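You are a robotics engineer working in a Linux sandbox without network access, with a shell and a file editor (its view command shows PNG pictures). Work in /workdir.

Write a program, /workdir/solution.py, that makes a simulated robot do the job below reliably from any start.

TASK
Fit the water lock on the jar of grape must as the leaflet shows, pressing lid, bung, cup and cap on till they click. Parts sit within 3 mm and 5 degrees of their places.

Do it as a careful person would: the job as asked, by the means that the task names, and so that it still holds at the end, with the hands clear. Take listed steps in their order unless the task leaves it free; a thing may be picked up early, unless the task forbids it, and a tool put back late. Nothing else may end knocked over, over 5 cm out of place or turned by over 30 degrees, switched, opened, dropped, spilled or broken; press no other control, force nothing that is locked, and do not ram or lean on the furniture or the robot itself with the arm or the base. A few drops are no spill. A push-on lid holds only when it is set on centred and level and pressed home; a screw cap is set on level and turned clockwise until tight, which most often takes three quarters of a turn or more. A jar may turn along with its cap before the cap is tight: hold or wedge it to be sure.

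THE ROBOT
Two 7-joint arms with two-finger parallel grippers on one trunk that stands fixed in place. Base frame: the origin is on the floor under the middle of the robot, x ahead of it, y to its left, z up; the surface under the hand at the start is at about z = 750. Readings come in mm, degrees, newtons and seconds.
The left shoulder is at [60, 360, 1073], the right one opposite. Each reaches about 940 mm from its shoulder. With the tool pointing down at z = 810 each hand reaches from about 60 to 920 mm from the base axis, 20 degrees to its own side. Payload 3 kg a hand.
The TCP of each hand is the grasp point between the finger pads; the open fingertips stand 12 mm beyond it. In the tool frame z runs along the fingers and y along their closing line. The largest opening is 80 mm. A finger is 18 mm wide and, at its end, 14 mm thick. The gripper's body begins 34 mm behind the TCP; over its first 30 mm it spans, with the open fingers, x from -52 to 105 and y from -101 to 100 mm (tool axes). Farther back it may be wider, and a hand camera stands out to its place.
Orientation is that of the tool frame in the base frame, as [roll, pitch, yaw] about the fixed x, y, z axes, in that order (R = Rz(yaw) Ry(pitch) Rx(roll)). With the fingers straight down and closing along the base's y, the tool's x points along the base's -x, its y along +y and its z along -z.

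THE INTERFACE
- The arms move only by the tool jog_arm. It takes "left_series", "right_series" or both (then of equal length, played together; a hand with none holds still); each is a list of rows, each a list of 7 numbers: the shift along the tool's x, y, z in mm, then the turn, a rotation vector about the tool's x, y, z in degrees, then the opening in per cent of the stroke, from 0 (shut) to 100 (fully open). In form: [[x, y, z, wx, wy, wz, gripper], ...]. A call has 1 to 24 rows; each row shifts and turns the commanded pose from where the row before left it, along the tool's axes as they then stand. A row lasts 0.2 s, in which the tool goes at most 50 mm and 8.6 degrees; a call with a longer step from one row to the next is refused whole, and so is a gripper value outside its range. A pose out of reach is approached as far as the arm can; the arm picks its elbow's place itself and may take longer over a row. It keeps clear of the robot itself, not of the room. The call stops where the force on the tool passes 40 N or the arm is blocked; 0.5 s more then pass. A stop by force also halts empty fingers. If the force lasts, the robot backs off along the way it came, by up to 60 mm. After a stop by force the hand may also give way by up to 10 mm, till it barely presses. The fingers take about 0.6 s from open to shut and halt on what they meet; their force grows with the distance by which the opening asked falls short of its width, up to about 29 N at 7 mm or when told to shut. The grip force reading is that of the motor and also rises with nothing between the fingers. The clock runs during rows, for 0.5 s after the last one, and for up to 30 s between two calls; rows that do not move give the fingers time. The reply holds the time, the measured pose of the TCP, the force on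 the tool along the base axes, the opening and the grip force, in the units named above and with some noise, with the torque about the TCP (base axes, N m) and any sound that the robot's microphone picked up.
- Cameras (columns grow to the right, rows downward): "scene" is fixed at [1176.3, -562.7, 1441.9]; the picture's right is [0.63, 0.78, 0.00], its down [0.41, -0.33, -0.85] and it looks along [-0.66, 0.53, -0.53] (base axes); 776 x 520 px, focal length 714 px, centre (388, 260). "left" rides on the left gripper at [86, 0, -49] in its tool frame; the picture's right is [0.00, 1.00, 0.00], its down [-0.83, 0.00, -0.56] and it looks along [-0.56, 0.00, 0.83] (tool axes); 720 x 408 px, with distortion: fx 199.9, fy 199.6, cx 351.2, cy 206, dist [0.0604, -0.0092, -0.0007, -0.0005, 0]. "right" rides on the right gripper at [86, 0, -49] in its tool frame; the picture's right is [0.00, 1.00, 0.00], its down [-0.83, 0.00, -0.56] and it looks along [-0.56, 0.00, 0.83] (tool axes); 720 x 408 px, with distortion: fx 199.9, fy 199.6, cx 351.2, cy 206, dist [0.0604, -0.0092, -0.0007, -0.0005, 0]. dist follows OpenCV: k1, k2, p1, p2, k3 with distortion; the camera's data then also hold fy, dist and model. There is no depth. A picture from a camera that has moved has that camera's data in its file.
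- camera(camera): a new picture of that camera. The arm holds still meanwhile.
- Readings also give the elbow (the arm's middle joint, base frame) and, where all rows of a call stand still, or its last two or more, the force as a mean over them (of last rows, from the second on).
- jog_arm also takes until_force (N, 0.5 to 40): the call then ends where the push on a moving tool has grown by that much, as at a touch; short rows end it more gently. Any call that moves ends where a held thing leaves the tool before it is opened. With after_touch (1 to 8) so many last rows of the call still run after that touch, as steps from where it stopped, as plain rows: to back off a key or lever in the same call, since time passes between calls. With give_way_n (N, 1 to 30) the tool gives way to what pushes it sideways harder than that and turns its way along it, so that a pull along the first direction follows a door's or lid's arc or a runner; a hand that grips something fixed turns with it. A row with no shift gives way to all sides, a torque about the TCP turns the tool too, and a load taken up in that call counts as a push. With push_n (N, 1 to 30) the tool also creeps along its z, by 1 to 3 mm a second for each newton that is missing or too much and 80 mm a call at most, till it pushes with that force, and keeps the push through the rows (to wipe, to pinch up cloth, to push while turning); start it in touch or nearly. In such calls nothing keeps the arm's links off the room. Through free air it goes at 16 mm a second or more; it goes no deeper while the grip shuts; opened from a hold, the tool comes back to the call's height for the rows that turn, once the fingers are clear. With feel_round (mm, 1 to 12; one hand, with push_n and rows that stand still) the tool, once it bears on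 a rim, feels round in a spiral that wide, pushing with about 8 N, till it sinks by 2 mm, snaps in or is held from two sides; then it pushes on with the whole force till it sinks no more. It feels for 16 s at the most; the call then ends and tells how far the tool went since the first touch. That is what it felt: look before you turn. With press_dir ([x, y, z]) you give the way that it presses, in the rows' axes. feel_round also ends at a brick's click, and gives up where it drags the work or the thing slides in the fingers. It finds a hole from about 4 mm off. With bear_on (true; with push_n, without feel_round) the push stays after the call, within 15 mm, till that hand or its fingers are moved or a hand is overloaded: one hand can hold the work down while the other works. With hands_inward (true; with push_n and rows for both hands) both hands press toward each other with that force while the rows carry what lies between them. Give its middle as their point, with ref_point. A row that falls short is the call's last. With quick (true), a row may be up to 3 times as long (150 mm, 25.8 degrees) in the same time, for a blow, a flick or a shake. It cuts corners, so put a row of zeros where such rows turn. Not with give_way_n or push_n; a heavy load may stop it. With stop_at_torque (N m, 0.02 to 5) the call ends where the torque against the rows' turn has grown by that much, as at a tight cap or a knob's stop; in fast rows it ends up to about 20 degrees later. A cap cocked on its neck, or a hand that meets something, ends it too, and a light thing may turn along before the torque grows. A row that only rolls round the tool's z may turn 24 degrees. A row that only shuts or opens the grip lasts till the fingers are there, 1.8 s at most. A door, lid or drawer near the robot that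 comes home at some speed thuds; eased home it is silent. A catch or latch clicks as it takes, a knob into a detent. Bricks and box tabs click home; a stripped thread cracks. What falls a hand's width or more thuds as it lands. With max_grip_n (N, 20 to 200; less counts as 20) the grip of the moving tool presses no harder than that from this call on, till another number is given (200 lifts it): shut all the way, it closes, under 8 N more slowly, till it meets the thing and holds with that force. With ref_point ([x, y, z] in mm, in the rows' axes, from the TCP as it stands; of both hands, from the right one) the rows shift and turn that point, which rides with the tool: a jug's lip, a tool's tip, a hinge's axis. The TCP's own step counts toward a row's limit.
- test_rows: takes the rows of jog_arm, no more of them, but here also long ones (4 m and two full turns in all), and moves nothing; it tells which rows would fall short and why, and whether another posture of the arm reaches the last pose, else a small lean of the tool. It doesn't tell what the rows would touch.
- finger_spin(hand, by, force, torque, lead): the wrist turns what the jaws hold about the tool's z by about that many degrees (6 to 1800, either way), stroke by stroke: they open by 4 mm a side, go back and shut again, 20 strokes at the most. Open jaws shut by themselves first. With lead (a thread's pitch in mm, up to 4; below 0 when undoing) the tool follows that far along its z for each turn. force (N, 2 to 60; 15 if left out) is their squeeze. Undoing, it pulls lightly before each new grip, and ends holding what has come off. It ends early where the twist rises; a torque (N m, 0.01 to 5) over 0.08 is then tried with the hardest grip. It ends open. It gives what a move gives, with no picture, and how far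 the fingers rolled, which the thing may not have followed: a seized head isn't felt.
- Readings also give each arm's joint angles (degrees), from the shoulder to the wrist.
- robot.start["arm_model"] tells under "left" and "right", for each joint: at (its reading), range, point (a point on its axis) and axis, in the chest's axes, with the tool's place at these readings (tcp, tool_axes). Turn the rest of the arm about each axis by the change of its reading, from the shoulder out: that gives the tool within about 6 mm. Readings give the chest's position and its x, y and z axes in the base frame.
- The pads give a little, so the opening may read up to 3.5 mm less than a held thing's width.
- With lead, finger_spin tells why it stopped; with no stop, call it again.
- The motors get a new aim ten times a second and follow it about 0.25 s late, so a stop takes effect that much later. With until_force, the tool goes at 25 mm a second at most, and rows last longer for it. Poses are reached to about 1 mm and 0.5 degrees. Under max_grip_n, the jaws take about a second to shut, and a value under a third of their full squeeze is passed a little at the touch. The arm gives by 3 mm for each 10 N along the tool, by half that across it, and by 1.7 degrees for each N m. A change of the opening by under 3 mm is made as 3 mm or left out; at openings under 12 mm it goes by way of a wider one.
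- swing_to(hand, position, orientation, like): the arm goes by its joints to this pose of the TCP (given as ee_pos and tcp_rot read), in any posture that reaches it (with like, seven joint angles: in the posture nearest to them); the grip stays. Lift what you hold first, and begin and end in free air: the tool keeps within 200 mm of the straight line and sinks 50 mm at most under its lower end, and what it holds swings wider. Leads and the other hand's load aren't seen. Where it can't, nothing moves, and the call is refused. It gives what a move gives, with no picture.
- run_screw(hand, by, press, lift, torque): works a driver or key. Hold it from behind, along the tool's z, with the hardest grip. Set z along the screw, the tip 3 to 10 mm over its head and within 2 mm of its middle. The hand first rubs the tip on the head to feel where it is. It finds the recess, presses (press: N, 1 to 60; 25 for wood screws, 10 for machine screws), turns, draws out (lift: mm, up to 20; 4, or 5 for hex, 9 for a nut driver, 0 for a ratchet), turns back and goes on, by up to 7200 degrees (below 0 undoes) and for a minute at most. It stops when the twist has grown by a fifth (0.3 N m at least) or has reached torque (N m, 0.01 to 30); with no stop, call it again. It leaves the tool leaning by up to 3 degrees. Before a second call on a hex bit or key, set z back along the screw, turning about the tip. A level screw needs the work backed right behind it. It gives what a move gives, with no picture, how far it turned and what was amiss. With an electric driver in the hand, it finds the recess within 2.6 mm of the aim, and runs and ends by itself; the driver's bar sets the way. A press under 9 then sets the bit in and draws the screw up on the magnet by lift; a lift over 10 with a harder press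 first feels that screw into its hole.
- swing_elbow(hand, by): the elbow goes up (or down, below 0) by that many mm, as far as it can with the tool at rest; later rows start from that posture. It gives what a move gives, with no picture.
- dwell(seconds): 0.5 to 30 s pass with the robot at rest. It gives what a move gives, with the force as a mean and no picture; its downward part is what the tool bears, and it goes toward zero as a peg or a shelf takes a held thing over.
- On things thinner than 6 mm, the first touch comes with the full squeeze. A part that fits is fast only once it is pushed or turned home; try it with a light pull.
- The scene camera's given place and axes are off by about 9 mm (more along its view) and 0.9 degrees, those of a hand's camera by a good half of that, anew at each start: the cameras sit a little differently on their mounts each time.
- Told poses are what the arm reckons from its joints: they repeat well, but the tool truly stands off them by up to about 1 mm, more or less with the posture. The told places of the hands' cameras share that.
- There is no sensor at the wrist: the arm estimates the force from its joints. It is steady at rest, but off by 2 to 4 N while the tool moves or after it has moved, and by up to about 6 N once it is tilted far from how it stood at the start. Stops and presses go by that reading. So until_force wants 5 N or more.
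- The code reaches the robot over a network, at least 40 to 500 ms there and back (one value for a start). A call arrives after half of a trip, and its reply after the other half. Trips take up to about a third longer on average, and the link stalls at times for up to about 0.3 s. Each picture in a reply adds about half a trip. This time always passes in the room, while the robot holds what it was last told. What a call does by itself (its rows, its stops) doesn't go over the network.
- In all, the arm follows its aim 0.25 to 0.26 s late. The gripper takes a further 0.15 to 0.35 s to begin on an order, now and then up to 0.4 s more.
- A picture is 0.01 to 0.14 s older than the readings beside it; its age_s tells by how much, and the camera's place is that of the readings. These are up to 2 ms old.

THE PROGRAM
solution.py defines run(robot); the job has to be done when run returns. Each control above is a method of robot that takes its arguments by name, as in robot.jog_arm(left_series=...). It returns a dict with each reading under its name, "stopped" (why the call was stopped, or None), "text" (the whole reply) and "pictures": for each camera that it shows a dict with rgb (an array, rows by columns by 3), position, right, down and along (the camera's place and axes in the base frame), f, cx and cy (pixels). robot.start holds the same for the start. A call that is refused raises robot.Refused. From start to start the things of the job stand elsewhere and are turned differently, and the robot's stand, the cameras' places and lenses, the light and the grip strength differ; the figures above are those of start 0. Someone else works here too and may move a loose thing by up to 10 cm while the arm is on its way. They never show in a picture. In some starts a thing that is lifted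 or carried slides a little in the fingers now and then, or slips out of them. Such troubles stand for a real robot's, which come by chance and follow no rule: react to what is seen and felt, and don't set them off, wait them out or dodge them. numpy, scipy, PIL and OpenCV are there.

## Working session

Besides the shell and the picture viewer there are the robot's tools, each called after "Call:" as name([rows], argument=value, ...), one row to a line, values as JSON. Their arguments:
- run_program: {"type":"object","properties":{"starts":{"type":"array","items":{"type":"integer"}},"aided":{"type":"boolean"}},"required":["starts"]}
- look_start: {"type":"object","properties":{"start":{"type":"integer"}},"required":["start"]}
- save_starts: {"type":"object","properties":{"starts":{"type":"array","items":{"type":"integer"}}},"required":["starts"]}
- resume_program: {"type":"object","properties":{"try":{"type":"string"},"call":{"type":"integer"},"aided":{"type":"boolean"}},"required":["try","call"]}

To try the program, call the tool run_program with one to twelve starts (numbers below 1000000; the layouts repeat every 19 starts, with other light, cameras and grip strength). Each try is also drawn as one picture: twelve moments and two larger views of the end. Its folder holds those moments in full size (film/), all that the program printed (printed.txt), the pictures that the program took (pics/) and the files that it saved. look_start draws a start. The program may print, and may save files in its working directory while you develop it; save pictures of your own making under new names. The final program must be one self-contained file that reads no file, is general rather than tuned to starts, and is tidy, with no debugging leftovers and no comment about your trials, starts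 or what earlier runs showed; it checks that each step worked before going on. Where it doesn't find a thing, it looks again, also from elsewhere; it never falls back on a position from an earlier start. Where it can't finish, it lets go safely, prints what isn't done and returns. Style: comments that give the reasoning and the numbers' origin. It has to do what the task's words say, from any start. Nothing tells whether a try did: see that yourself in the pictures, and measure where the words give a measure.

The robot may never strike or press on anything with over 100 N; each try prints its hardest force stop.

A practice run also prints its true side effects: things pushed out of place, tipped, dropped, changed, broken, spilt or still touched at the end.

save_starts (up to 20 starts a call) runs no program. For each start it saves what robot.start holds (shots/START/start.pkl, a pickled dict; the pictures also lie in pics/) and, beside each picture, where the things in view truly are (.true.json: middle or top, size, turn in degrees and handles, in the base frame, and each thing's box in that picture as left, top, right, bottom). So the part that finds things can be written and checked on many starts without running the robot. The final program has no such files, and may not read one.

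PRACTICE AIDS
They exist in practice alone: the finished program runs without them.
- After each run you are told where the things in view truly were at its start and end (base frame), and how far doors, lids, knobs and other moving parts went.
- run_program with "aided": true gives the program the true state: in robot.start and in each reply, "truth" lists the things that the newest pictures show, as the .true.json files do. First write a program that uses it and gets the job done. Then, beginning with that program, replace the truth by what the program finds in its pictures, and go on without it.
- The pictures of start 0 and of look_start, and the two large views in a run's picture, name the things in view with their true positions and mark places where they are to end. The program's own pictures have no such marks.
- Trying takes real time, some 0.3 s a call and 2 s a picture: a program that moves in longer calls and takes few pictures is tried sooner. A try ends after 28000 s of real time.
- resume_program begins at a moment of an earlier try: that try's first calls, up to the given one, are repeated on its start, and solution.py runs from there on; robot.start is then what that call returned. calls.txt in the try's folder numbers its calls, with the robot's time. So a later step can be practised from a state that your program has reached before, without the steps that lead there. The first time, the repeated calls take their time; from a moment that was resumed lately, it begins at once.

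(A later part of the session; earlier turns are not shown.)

View /workdir/dev/m0.png

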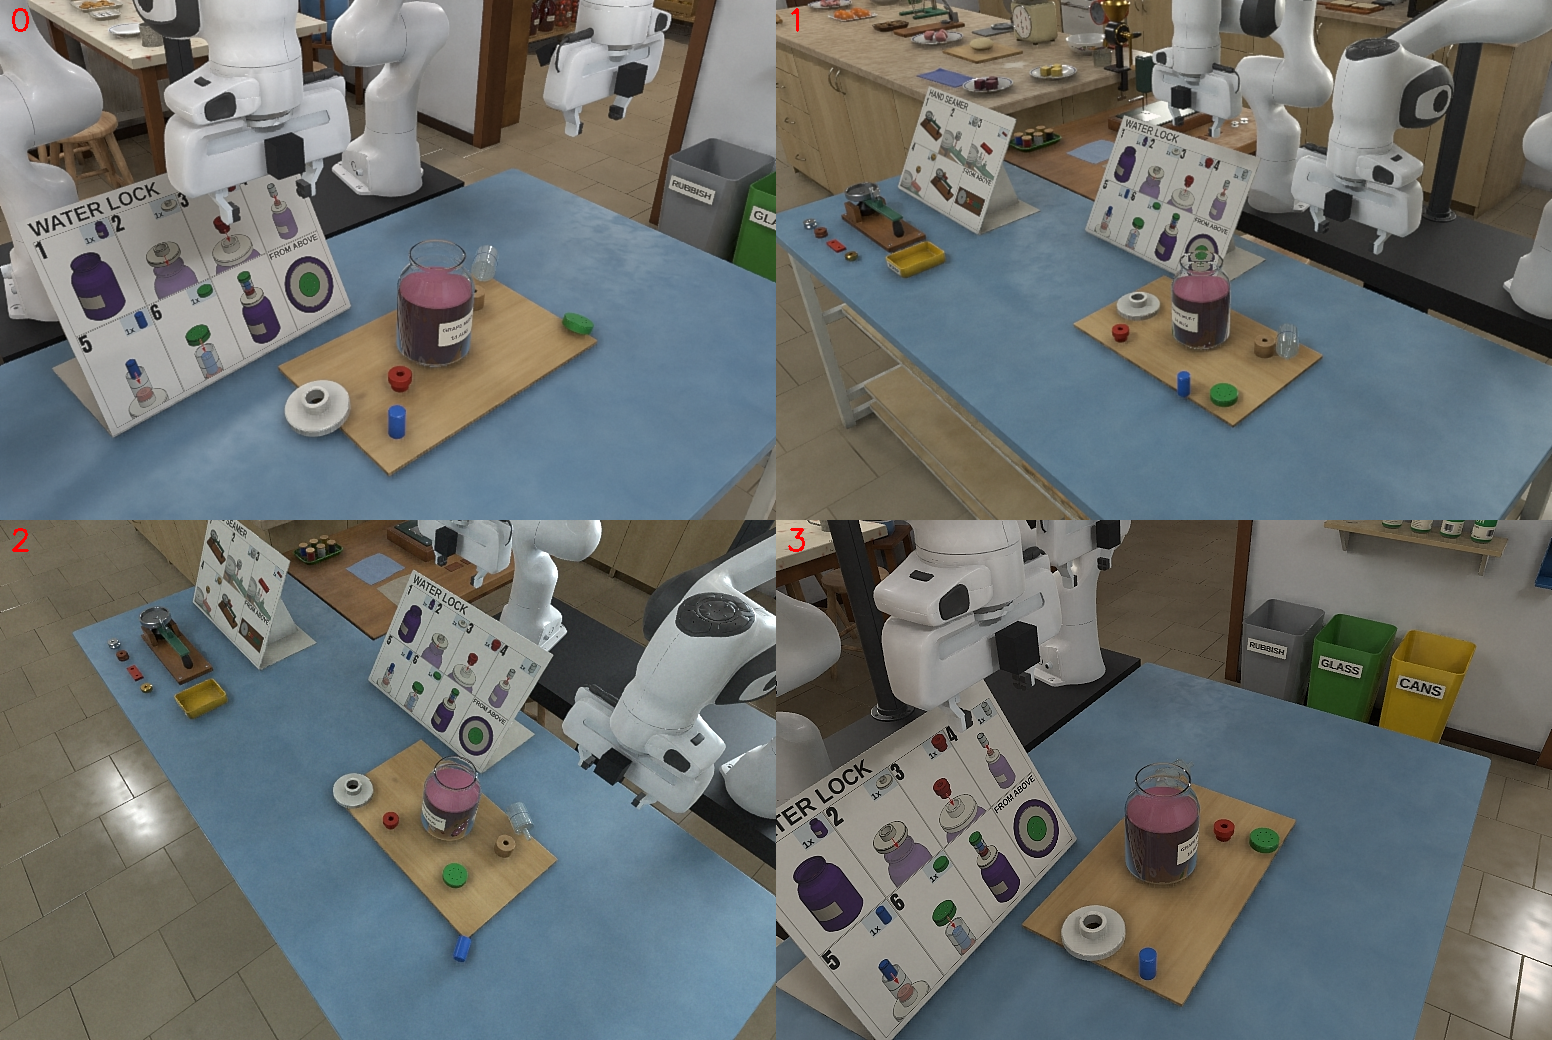

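View /workdir/dev/m1.png

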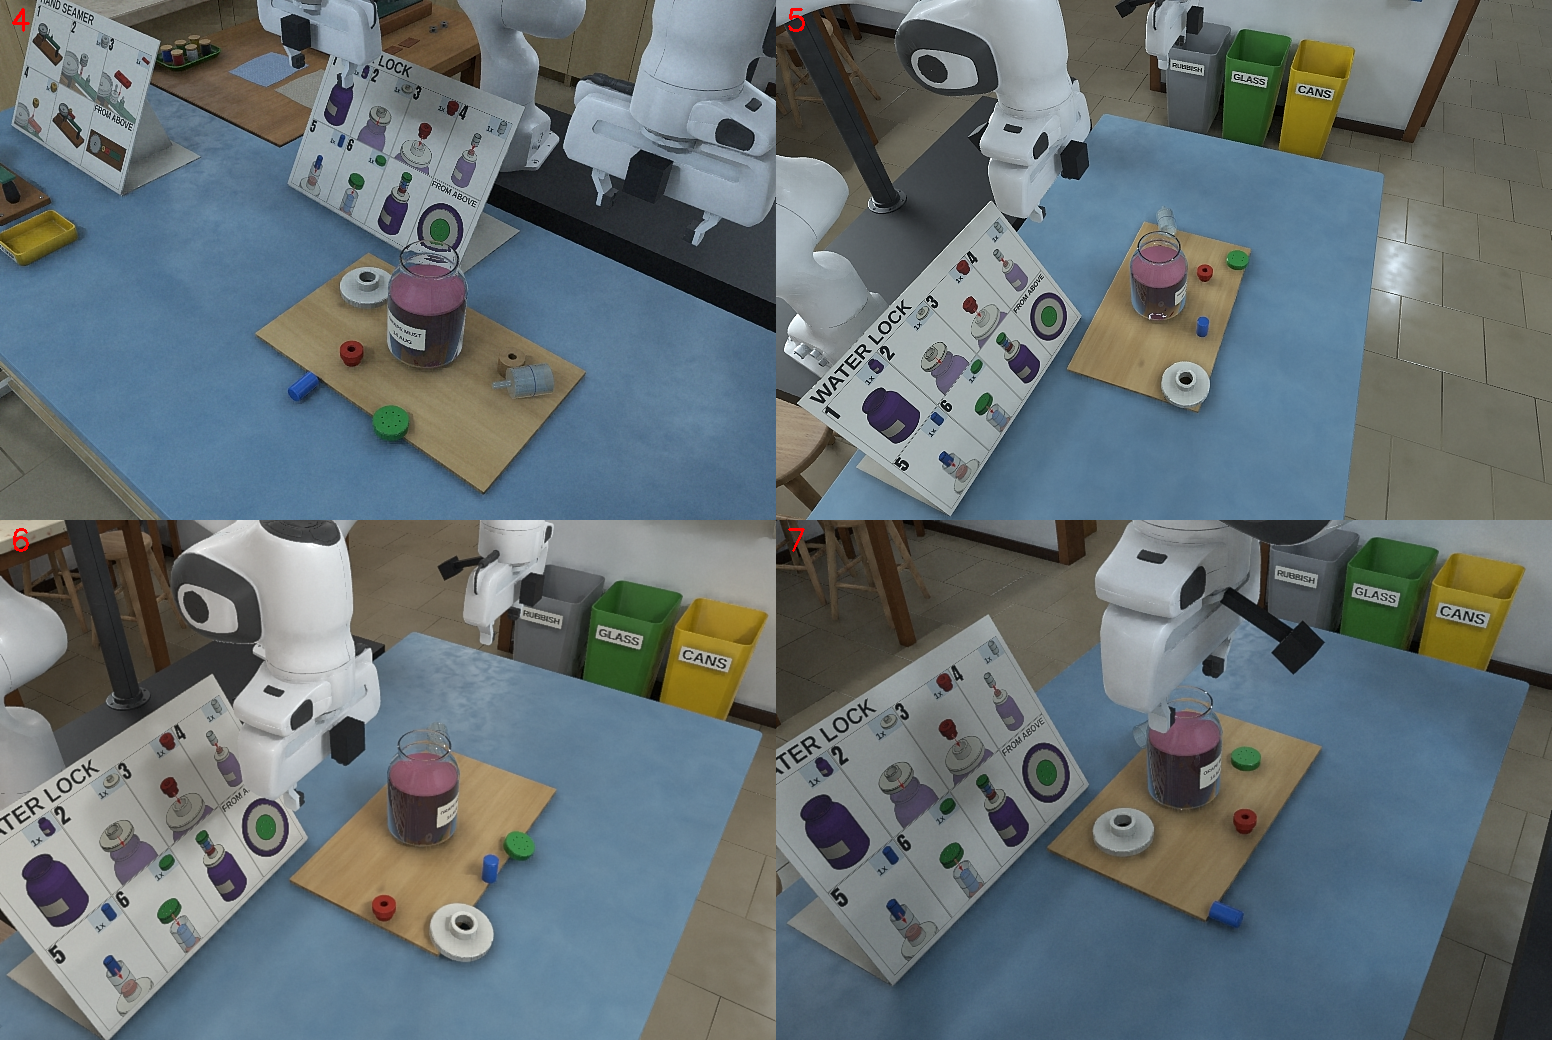

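View /workdir/dev/m2.png

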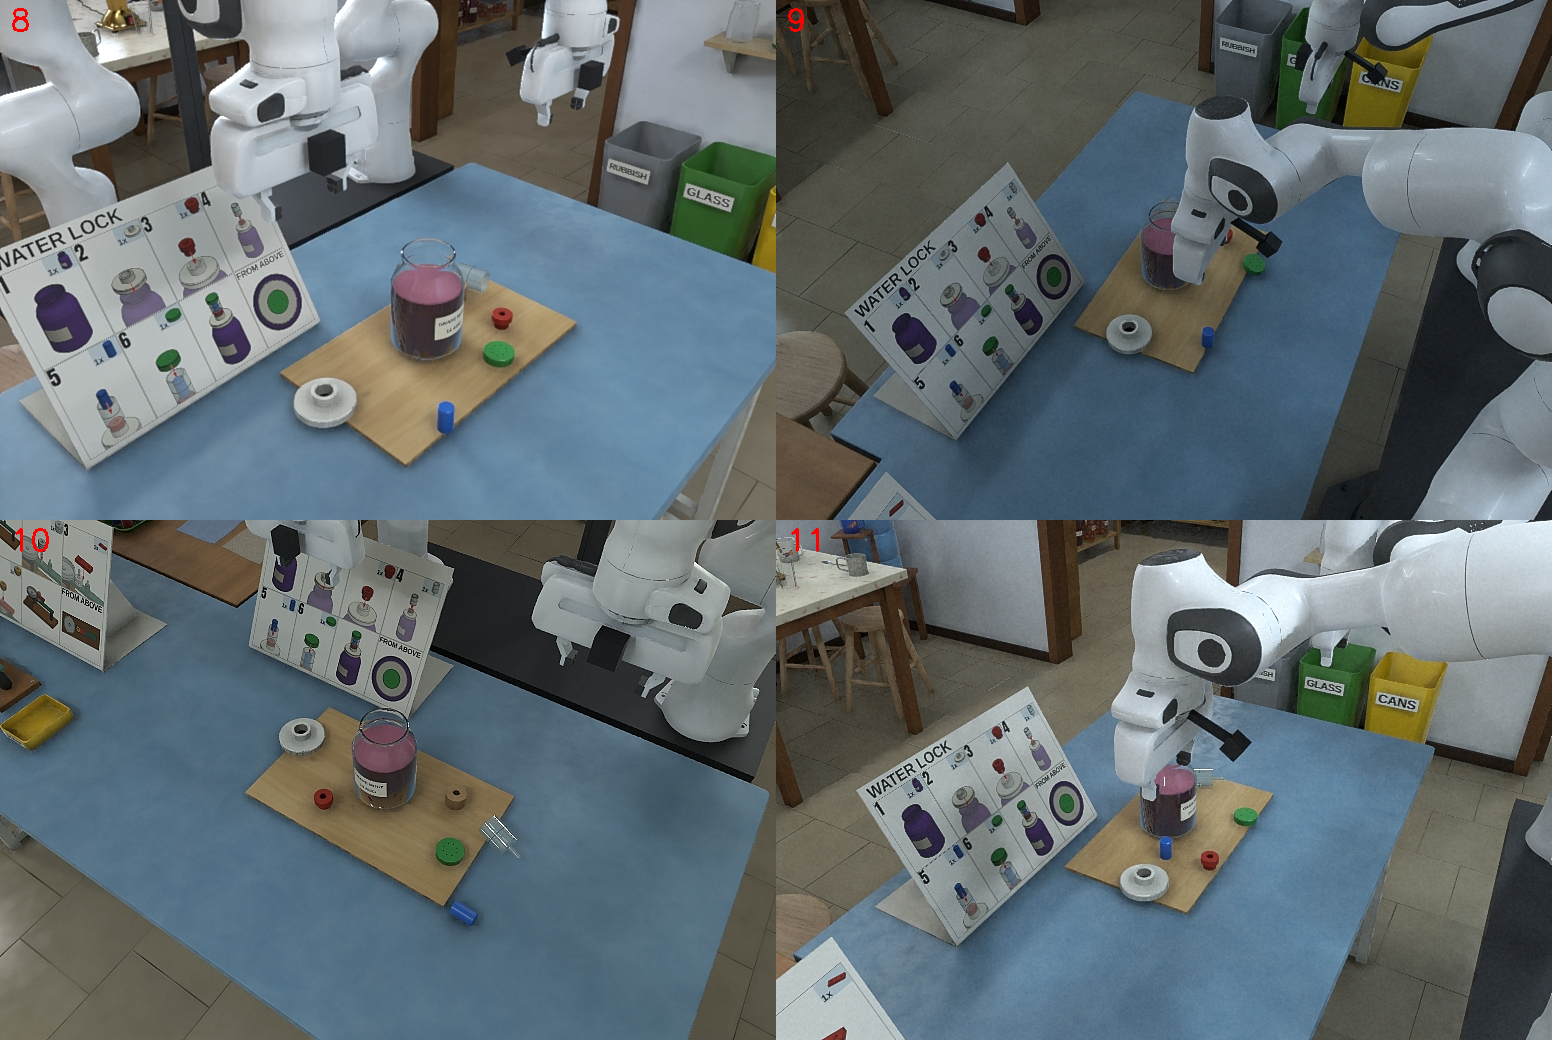

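View /workdir/dev/m3.png

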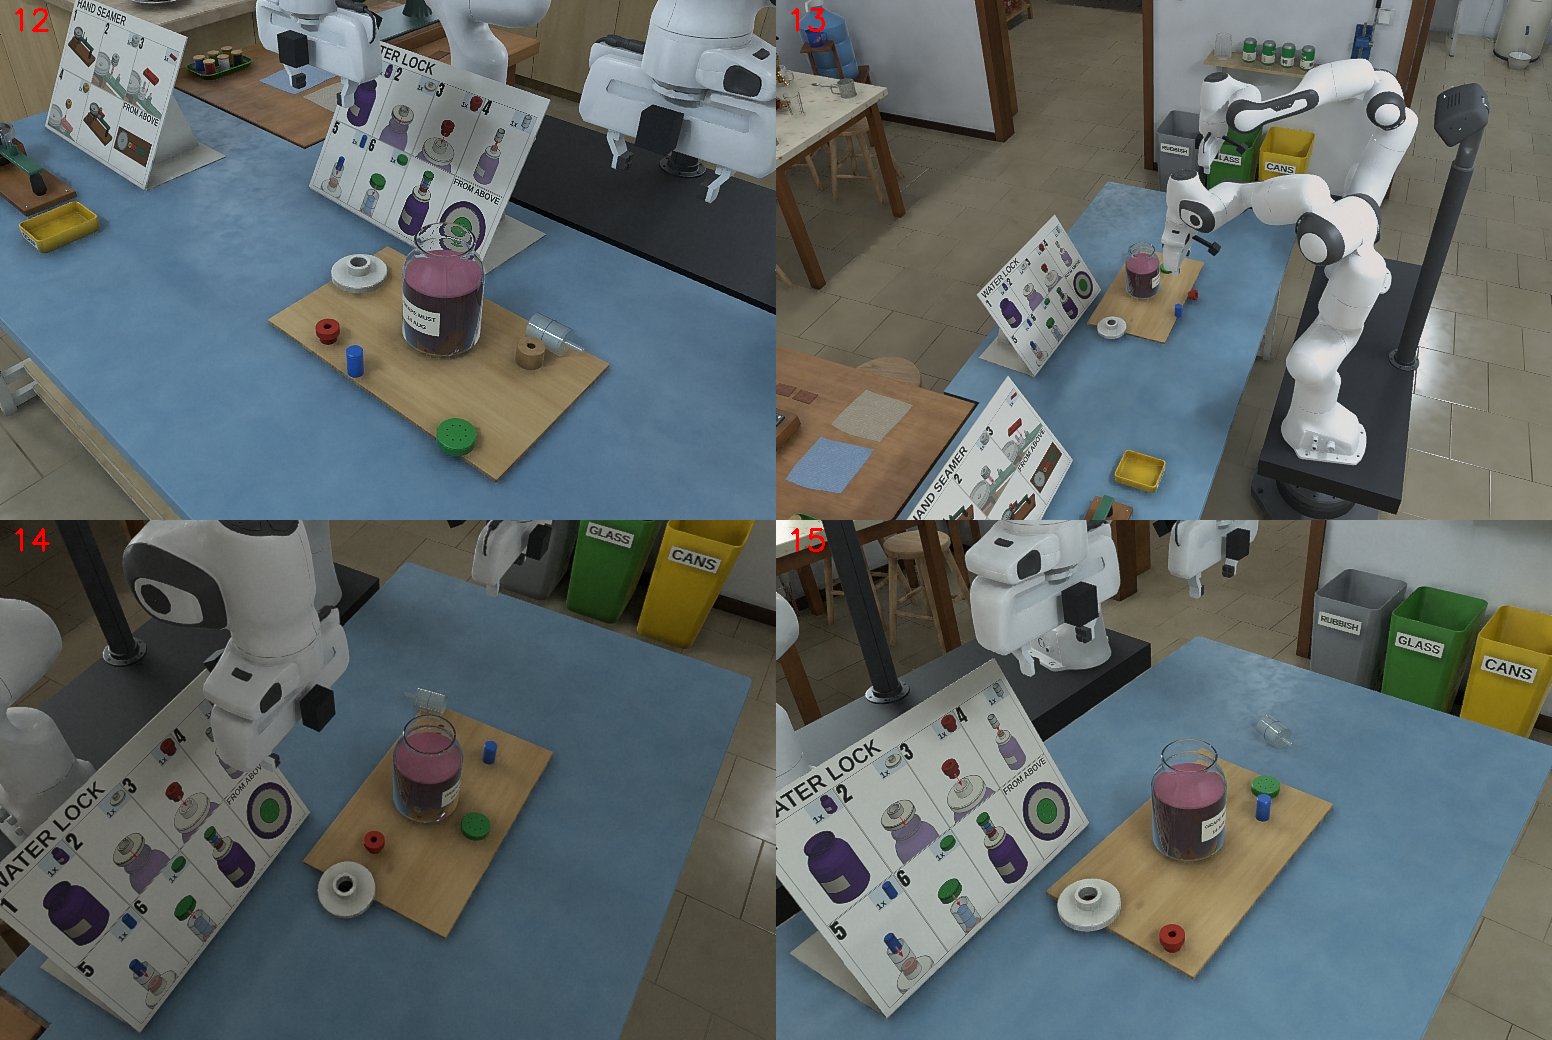

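View /workdir/dev/m4.png

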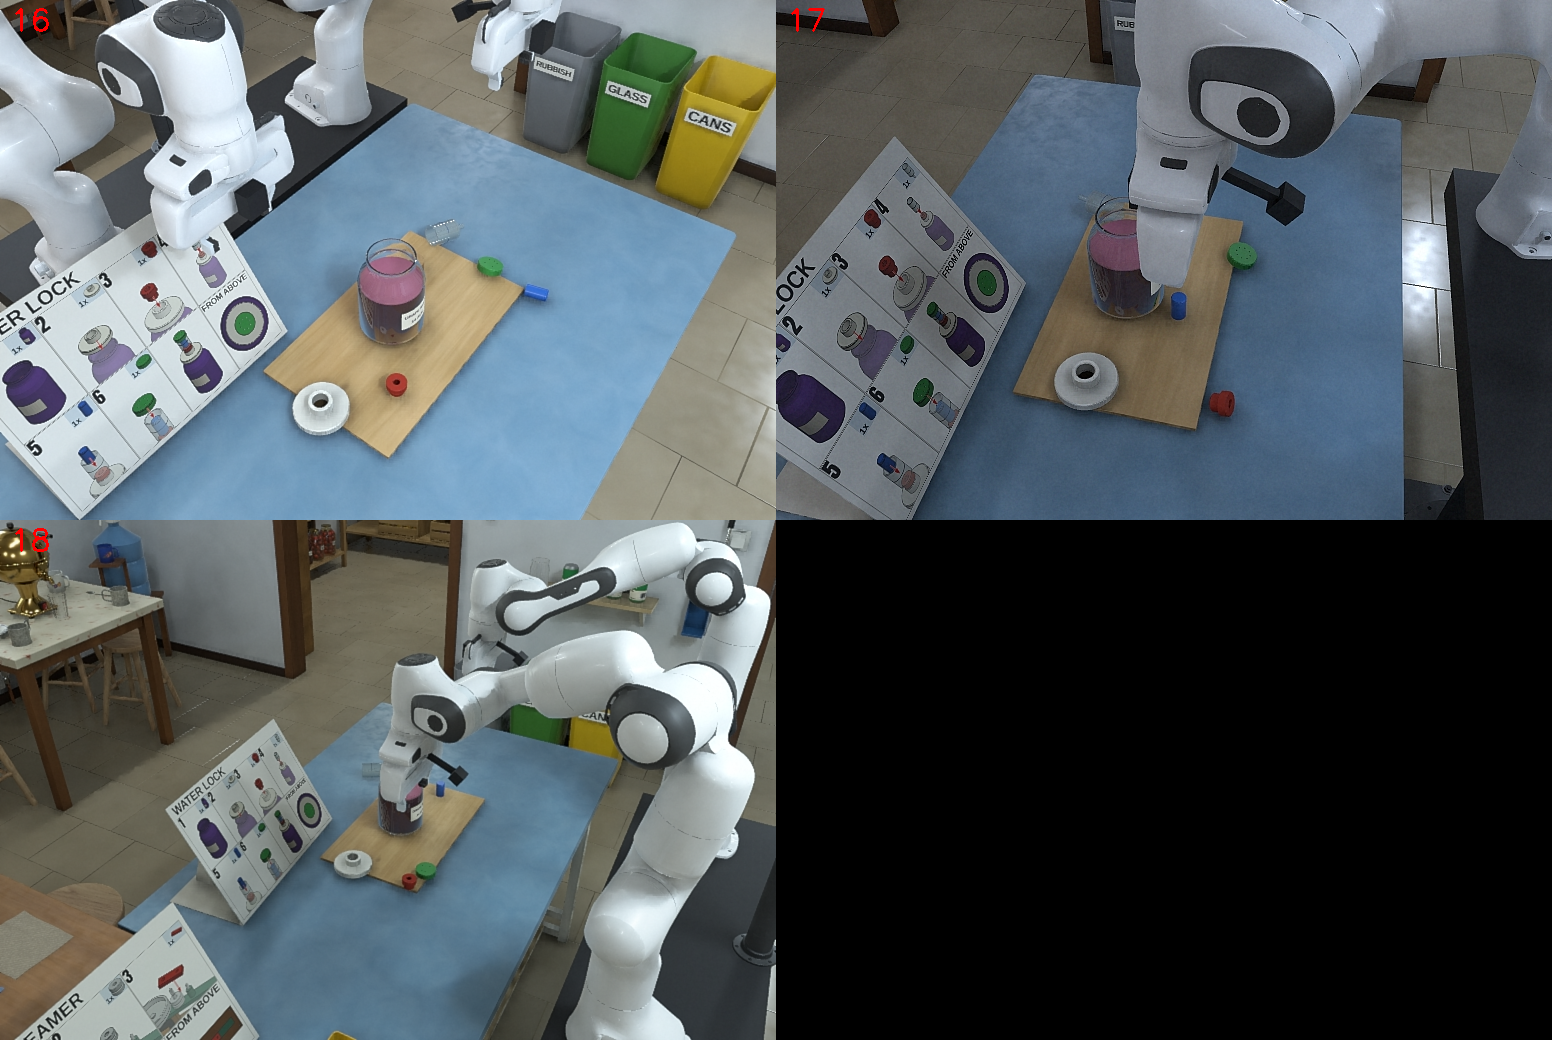

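```bash
cd /workdir; python3 -c "
import cv2,numpy as np
im=cv2.imread('shots/8/pics/000_scene.png')
src=np.float32([[-20,245],[250,150],[320,325],[87,468]])
H=cv2.getPerspectiveTransform(src,np.float32([[0,0],[1400,0],[1400,950],[0,950]]))
cv2.imwrite('dev/leaf.png',cv2.warpPerspective(im,H,(1400,950),flags=cv2.INTER_CUBIC))
a=cv2.imread('shots/4/pics/000_scene.png')[230:450,270:600]
b=cv2.imread('shots/12/pics/000_scene.png')[230:470,290:620]
cv2.imwrite('dev/parts.png',cv2.resize(np.vstack([a,b]),None,fx=3,fy=3,interpolation=cv2.INTER_CUBIC))
"
```

```text
(no output)
```

View /workdir/dev/leaf.png

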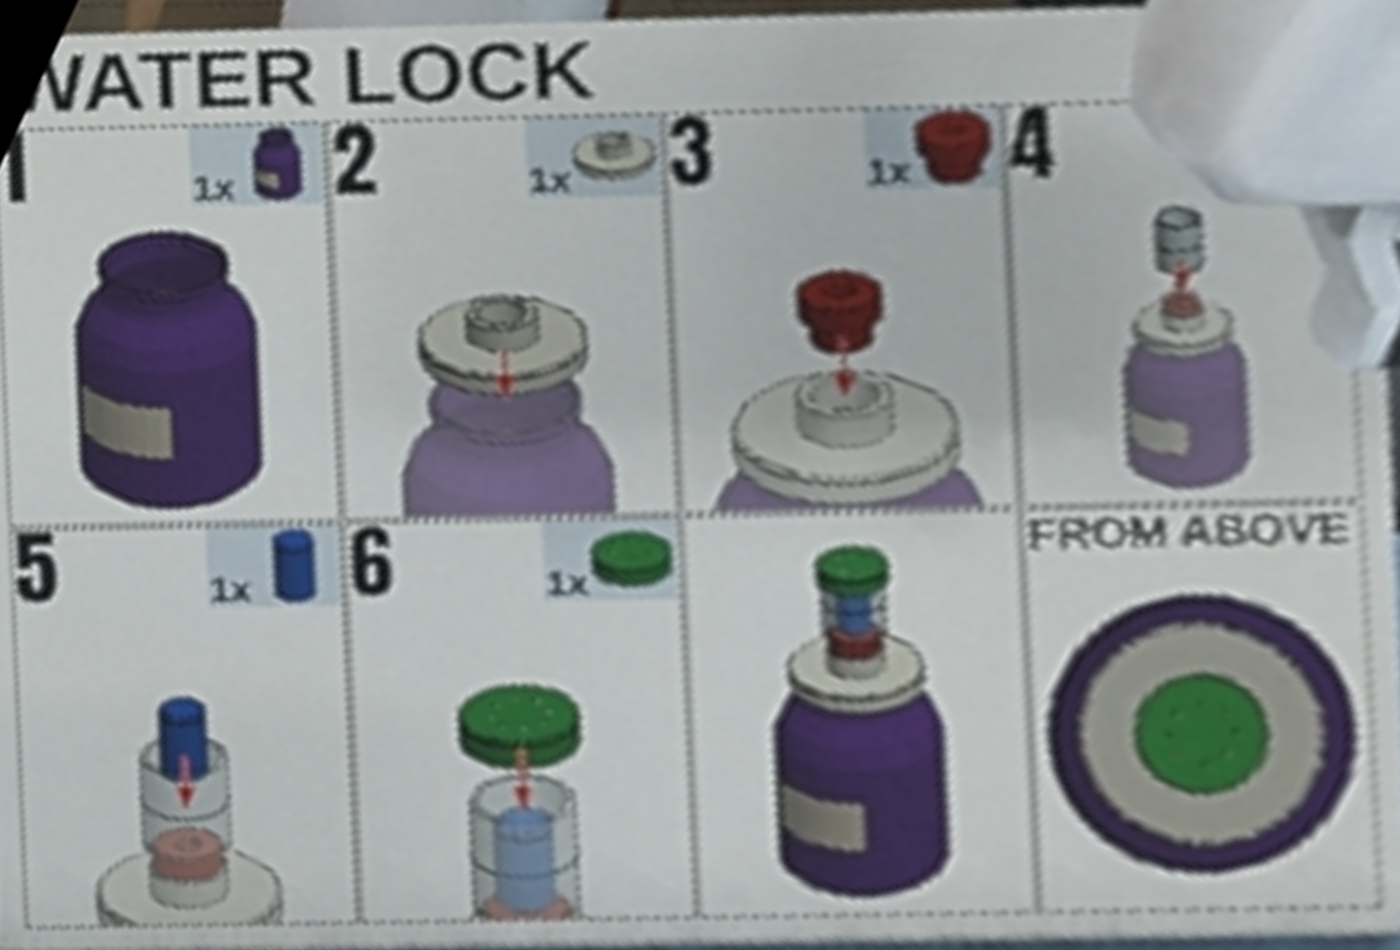

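View /workdir/dev/parts.png

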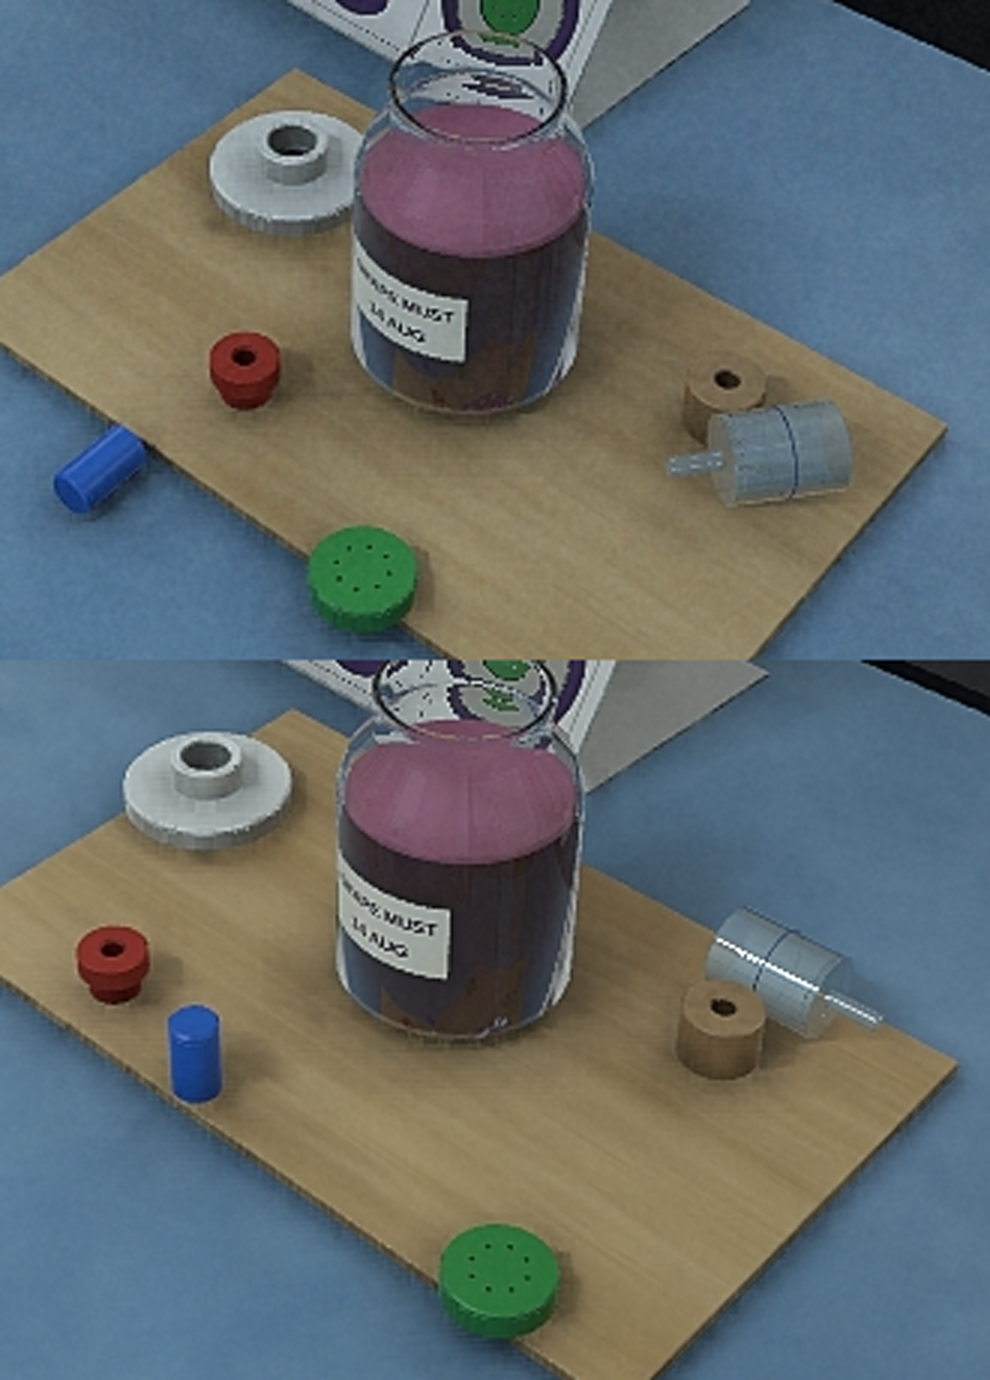

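```bash
cd /workdir; cat > dev/base.py <<'EOF'
import numpy as np, pickle, time
from scipy.spatial.transform import Rotation as Rot
def rpy(a): return Rot.from_euler('xyz', a, degrees=True).as_matrix()
def unit(v): v=np.asarray(v,float); return v/np.linalg.norm(v)
def tool(yaw=0., tilt=0.):
    """yaw 0: tool x along -X. tilt>0: fingers swing toward -toolx (away from camera)"""
    return Rot.from_euler('z',yaw,degrees=True).as_matrix()@np.diag([-1.,1,-1])@Rot.from_euler('y',-tilt,degrees=True).as_matrix()
class Bot:
    def __init__(s, robot):
        s.r=robot; s.last=robot.start; s.log=[]
        s.grip={h:100. if robot.start[h+'_finger_gap']>79 else robot.start[h+'_finger_gap']/0.8 for h in('left','right')}
    def pose(s,h): return np.array(s.last[h+'_ee_pos']), rpy(s.last[h+'_tcp_rot'])
    def rows(s,h,p,R,step=45.,turn=8.,grip=None,p0=None,R0=None):
        if p0 is None: p0,R0=s.pose(h)
        p=np.asarray(p,float)
        w=Rot.from_matrix(R0.T@R).as_rotvec()
        n=max(1,int(np.ceil(max(np.linalg.norm(p-p0)/step,np.degrees(np.linalg.norm(w))/turn))))
        g=s.grip[h] if grip is None else grip
        out=[]
        for i in range(n):
            Ri=R0@Rot.from_rotvec(w*i/n).as_matrix()
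            out.append([*map(float,Ri.T@(p-p0)/n),*map(float,np.degrees(w)/n),float(g)])
        return out
    def jog(s,h,rows,**kw):
        for i in range(0,len(rows),24):
            s.last=s.r.jog_arm(**{h+'_series':rows[i:i+24]},**kw)
            if s.last['stopped']: break
        s.grip[h]=rows[-1][6]
        s.log.append(('jog',h,{k:v for k,v in s.last.items() if k!='pictures'}))
        return s.last
    def move(s,h,p,R=None,step=45.,turn=8.,grip=None,**kw):
        if R is None: R=s.pose(h)[1]
        return s.jog(h,s.rows(h,p,R,step,turn,grip),**kw)
    def setgrip(s,h,g,**kw):
        return s.jog(h,[[0,0,0,0,0,0,g]],**kw)
    def shot(s,cam,tag=''):
        r=s.r.camera(camera=cam)
        s.log.append(('shot',cam,tag,dict(r)))
        return r
    def save(s,name='log.pkl'):
        pickle.dump(dict(start=dict(s.r.start),log=s.log),open(name,'wb'))
EOF
cat > solution.py <<'EOF'
import sys, os, time
print(os.getcwd(), os.path.exists('/workdir/dev/base.py'), os.cpu_count())
sys.path.insert(0,'/workdir/dev')
from base import *
def run(robot):
    b=Bot(robot)
    T={t['name']:t for t in robot.start['truth']} if isinstance(robot.start['truth'],list) else robot.start['truth']
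    print(T)
    t0=time.time()
    r=b.move('left',[620,120,1050],tool(0))
    print(time.time()-t0, r.keys(), r['pictures'].keys()); print(r['text'])
    t0=time.time()
    r=b.shot('left'); print(time.time()-t0, r.keys(), r['pictures'].keys()); print(r['text']); print(r.get('truth'))
    r=robot.test_rows(left_series=[[-500,0,0,0,0,0,100],[0,0,0,0,0,200,100]]); print(r)
    r=robot.test_rows(left_series=[[0,0,0,0,0,170,100]]); print(r)
    r=robot.test_rows(left_series=[[0,0,0,0,0,-170,100]]); print(r)
    r=robot.test_rows(left_series=[[0,0,0,0,-90,0,100]]); print(r)
    r=robot.test_rows(left_series=[[0,0,0,0,90,0,100]]); print(r)
    b.move('left',[660,100,950],tool(0)); b.move('left',[680,100,880],tool(0)); b.shot('left'); b.shot('scene')
    b.setgrip('left',50); b.shot('left'); b.setgrip('left',0); print(b.last['text']); b.shot('left')
    b.save()
EOF
```

```text
(no output)
```

Call:
run_program(starts=[4], aided=true)

```text
start 4: the program ran to its end; ended at 9 s after 15 calls; force stops 0; side effects: none; picture: runs/002_start4/film.png
truly, at the start (base frame, mm): water lock bell middle [798.0, -201.0, 761.0], turned -90.0 degrees; collared lid middle [585.0, -270.0, 772.0], turned 90.0 degrees; rubber bung middle [716.0, -184.0, 771.0], turned -29.0 degrees; water lock cup middle [607.0, 32.0, 779.0], turned 154.0 degrees; vented cap middle [768.0, -66.0, 765.0], turned 26.0 degrees; water lock leaflet middle [365.0, -387.0, 883.0], turned 87.0 degrees; jar of grape must middle [620.0, -125.0, 840.0], turned 90.0 degrees; wine board middle [640.0, -125.0, 768.0], turned 90.0 degrees
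truly, at the end (base frame, mm): water lock bell middle [798.0, -201.0, 761.0], turned -90.0 degrees; collared lid middle [585.0, -270.0, 772.0], turned 90.0 degrees; rubber bung middle [716.0, -184.0, 771.0], turned -29.0 degrees; water lock cup middle [607.0, 32.0, 779.0], turned 154.0 degrees; vented cap middle [768.0, -66.0, 765.0], turned 26.0 degrees; jar of grape must middle [620.0, -125.0, 840.0], turned 90.0 degrees; wine board middle [640.0, -125.0, 768.0], turned 90.0 degrees; water lock leaflet middle [365.0, -387.0, 883.0], turned 87.0 degrees
 {'name': 'wine board', 'centre': [640.0, -125.0, 768.0], 'size': [420.0, 260.0, 36.0], 'yaw': 90.0, 'tilt': 0, 'foot_top_z': [750.0, 786.0]}], 'pictures': {}}
{'stopped': None, 'text': 'left hand would fall short: row 1 (row 1: the arm is stretched; short by 1.0 mm and 40.0 degrees; no clear posture reaches the last pose from here)', 'left hand would fall short': 'row 1 (row 1: the arm is stretched; short by 1.0 mm and 40.0 degrees; no clear posture reaches the last pose from here)', 'truth': [{'name': 'water lock bell', 'centre': [798.0, -201.0, 761.0], 'size': [23.0, 23.0, 40.0], 'yaw': -90.0, 'tilt': 90, 'foot_top_z': [747.0, 775.0]}, {'name': 'collared lid', 'centre': [585.0, -270.0, 772.0], 'size': [89.0, 89.0, 29.0], 'yaw': 90.0, 'tilt': 0, 'foot_top_z': [758.0, 787.0]}, {'name': 'rubber bung', 'centre': [716.0, -184.0, 771.0], 'size': [34.0, 34.0, 26.0], 'yaw': -29.0, 'tilt': 0, 'foot_top_z': [758.0, 784.0]}, {'name': 'water lock cup', 'centre': [607.0, 32.0, 779.0], 'size': [42.0, 42.0, 81.0], 'yaw': 154.0, 'tilt': 90, 'foot_top_z': [758.0, 800.0]}, {'name': 'vented cap', 'centre': [768.0, -66.0, 765.0], 'size': [48.0, 48.0, 14.0], 'yaw': 26.0, 'tilt': 0, 'foot_top_z': [758.0, 772.0]}, {'name': 'water lock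 leaflet', 'centre': [365.0, -387.0, 883.0], 'size': [420.0, 193.0, 265.0], 'yaw': 87.0, 'tilt': 0, 'foot_top_z': [750.0, 1015.0]}, {'name': 'jar of grape must', 'centre': [620.0, -125.0, 840.0], 'size': [112.0, 112.0, 165.0], 'yaw': 90.0, 'tilt': 0, 'foot_top_z': [758.0, 923.0]}, {'name': 'wine board', 'centre': [640.0, -125.0, 768.0], 'size': [420.0, 260.0, 36.0], 'yaw': 90.0, 'tilt': 0, 'foot_top_z': [750.0, 786.0]}], 'pictures': {}}
time_s: 9.0
left_ee_pos: [679.7, 100.4, 880.0]
left_tcp_rot: [-180.0, 0.0, 180.0]
left_wrist_force: [-1.0, 1.2, 0.4]
left_mean force: [-0.88, 1.09, 0.46]
left_torque: [-0.09, -0.13, -0.13]
left_finger_gap: 0.0
left_finger_force: 29.6
left_joint angles: [19.0, 34.4, 4.2, 98.5, -3.3, 47.3, 24.7]
left_elbow: [290.9, 274.0, 1287.1]
right_ee_pos: [566.3, -370.0, 1104.0]
right_tcp_rot: [180.0, 0.0, 180.0]
right_wrist_force: [-0.8, -1.5, -0.3]
right_mean force: [-0.84, -1.47, -0.37]
right_torque: [0.14, -0.02, 0.02]
right_finger_gap: 80.0
right_finger_force: 0.0
right_joint angles: [-0.9, -8.4, -0.2, 123.3, 0.0, 65.1, -1.1]
right_elbow: [95.0, -361.1, 1398.1]
left joints allow a turn about the tool's z of: [260.0, -120.0]
chest position: [0.2, -0.0, 1073.0]
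chest axes: [[1.0, 0.0, 0.0], [0.0, 1.0, 0.0], [0.0, 0.0, 1.0]]
```

```bash
cd /workdir; ls -R runs | head -60; cat runs/002_start4/calls.txt | cut -c1-200; cut -c1-330 runs/002_start4/printed.txt | head -64
```

```text
runs:
002_start4

runs/002_start4:
calls.txt
film
film.png
log.pkl
pics
printed.txt
solution.py

runs/002_start4/film:
00_0s.png
01_0s.png
02_5s.png
03_5s.png
04_5s.png
05_5s.png
06_6s.png
07_6s.png
08_6s.png
09_6s.png
10_9s.png
11_9s.png

runs/002_start4/pics:
000_left.json
000_left.png
000_right.json
000_right.png
000_scene.json
000_scene.png
002_left.json
002_left.png
011_left.json
011_left.png
012_scene.json
012_scene.png
014_left.json
014_left.png
016_left.json
016_left.png
1 1.1 s jog_arm
2 1.3 s camera
3 1.7 s test_rows
4 1.9 s test_rows
5 2.1 s test_rows
6 2.4 s test_rows
7 2.6 s test_rows
8 3.9 s jog_arm
9 5.2 s jog_arm
10 5.5 s camera
11 5.8 s camera
12 7.3 s jog_arm
13 7.5 s camera
14 9.0 s jog_arm
15 9.2 s camera
/workdir/runs/002_start4 True 2
{'water lock bell': {'name': 'water lock bell', 'centre': [798.0, -201.0, 761.0], 'size': [23.0, 23.0, 40.0], 'yaw': -90.0, 'tilt': 90, 'foot_top_z': [747.0, 775.0]}, 'collared lid': {'name': 'collared lid', 'centre': [585.0, -270.0, 772.0], 'size': [89.0, 89.0, 29.0], 'yaw': 90.0, 'tilt': 0, 'foot_top_z': [758.0, 787.0]}, 'rubb
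0.4183385372161865 dict_keys(['stopped', 'text', 'time_s', 'left_ee_pos', 'left_tcp_rot', 'left_wrist_force', 'left_torque', 'left_finger_gap', 'left_finger_force', 'left_joint angles', 'left_elbow', 'right_ee_pos', 'right_tcp_rot', 'right_wrist_force', 'right_torque', 'right_finger_gap', 'right_finger_force', 'right_joint angle
time_s: 1.1
left_ee_pos: [619.5, 119.3, 1051.1]
left_tcp_rot: [179.9, 0.0, 180.0]
left_wrist_force: [0.1, -0.1, 1.8]
left_torque: [0.02, 0.01, -0.06]
left_finger_gap: 80.0
left_finger_force: 0.0
left_joint angles: [18.5, 11.6, 5.1, 106.6, -1.2, 61.9, 24.1]
left_elbow: [193.9, 307.0, 1366.0]
right_ee_pos: [566.0, -369.9, 1104.3]
right_tcp_rot: [180.0, 0.0, 180.0]
right_wrist_force: [-0.6, -0.9, 0.3]
right_torque: [0.05, -0.01, 0.0]
right_finger_gap: 80.0
right_finger_force: 0.0
right_joint angles: [-0.9, -8.4, -0.2, 123.3, -0.1, 65.1, -1.1]
right_elbow: [95.0, -361.1, 1398.1]
left joints allow a turn about the tool's z of: [240.0, -90.0]
chest position: [-0.1, 0.1, 1073.0]
chest axes: [[1.0, 0.0, 0.0003], [0.0, 1.0, -0.0001], [-0.0003, 0.0001, 1.0]]
0.596745491027832 dict_keys(['stopped', 'text', 'taken', 'truth', 'pictures']) dict_keys(['left'])
taken
[{'name': 'water lock bell', 'centre': [798.0, -201.0, 761.0], 'size': [23.0, 23.0, 40.0], 'yaw': -90.0, 'tilt': 90, 'foot_top_z': [747.0, 775.0]}, {'name': 'collared lid', 'centre': [585.0, -270.0, 772.0], 'size': [89.0, 89.0, 29.0], 'yaw': 90.0, 'tilt': 0, 'foot_top_z': [758.0, 787.0]}, {'name': 'rubber bung', 'centre': [716.0
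{'stopped': None, 'text': 'left hand would fall short: row 1, 2 (row 1: the arm is stretched; short by 314.0 mm and 0.0 degrees; no clear posture reaches the last pose from here)', 'left hand would fall short': 'row 1, 2 (row 1: the arm is stretched; short by 314.0 mm and 0.0 degrees; no clear posture reaches the last pose from 
{'stopped': None, 'text': 'every row is in reach', 'every row is in reach': '', 'truth': [{'name': 'water lock bell', 'centre': [798.0, -201.0, 761.0], 'size': [23.0, 23.0, 40.0], 'yaw': -90.0, 'tilt': 90, 'foot_top_z': [747.0, 775.0]}, {'name': 'collared lid', 'centre': [585.0, -270.0, 772.0], 'size': [89.0, 89.0, 29.0], 'yaw':
{'stopped': None, 'text': 'left hand would fall short: row 1 (row 1: joint 7 at its end (1 is at the shoulder); short by 0.0 mm and 33.0 degrees; another posture of the arm reaches the last pose)', 'left hand would fall short': 'row 1 (row 1: joint 7 at its end (1 is at the shoulder); short by 0.0 mm and 33.0 degrees; another po
{'stopped': None, 'text': 'every row is in reach', 'every row is in reach': '', 'truth': [{'name': 'water lock bell', 'centre': [798.0, -201.0, 761.0], 'size': [23.0, 23.0, 40.0], 'yaw': -90.0, 'tilt': 90, 'foot_top_z': [747.0, 775.0]}, {'name': 'collared lid', 'centre': [585.0, -270.0, 772.0], 'size': [89.0, 89.0, 29.0], 'yaw':
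{'stopped': None, 'text': 'left hand would fall short: row 1 (row 1: the arm is stretched; short by 1.0 mm and 40.0 degrees; no clear posture reaches the last pose from here)', 'left hand would fall short': 'row 1 (row 1: the arm is stretched; short by 1.0 mm and 40.0 degrees; no clear posture reaches the last pose from here)', 
time_s: 9.0
left_ee_pos: [679.7, 100.4, 880.0]
left_tcp_rot: [-180.0, 0.0, 180.0]
left_wrist_force: [-1.0, 1.2, 0.4]
left_mean force: [-0.88, 1.09, 0.46]
left_torque: [-0.09, -0.13, -0.13]
left_finger_gap: 0.0
left_finger_force: 29.6
left_joint angles: [19.0, 34.4, 4.2, 98.5, -3.3, 47.3, 24.7]
left_elbow: [290.9, 274.0, 1287.1]
right_ee_pos: [566.3, -370.0, 1104.0]
right_tcp_rot: [180.0, 0.0, 180.0]
right_wrist_force: [-0.8, -1.5, -0.3]
right_mean force: [-0.84, -1.47, -0.37]
right_torque: [0.14, -0.02, 0.02]
right_finger_gap: 80.0
right_finger_force: 0.0
right_joint angles: [-0.9, -8.4, -0.2, 123.3, 0.0, 65.1, -1.1]
right_elbow: [95.0, -361.1, 1398.1]
left joints allow a turn about the tool's z of: [260.0, -120.0]
chest position: [0.2, -0.0, 1073.0]
chest axes: [[1.0, 0.0, 0.0], [0.0, 1.0, 0.0], [0.0, 0.0, 1.0]]
```

```bash
cd /workdir; python3 -c "
import cv2,numpy as np
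d='runs/002_start4/pics/'
a=[cv2.imread(d+n+'_left.png') for n in ('002','011','014','016')]
cv2.imwrite('dev/v.png',np.vstack([np.hstack(a[:2]),np.hstack(a[2:])]))
"
```

```text
(no output)
```

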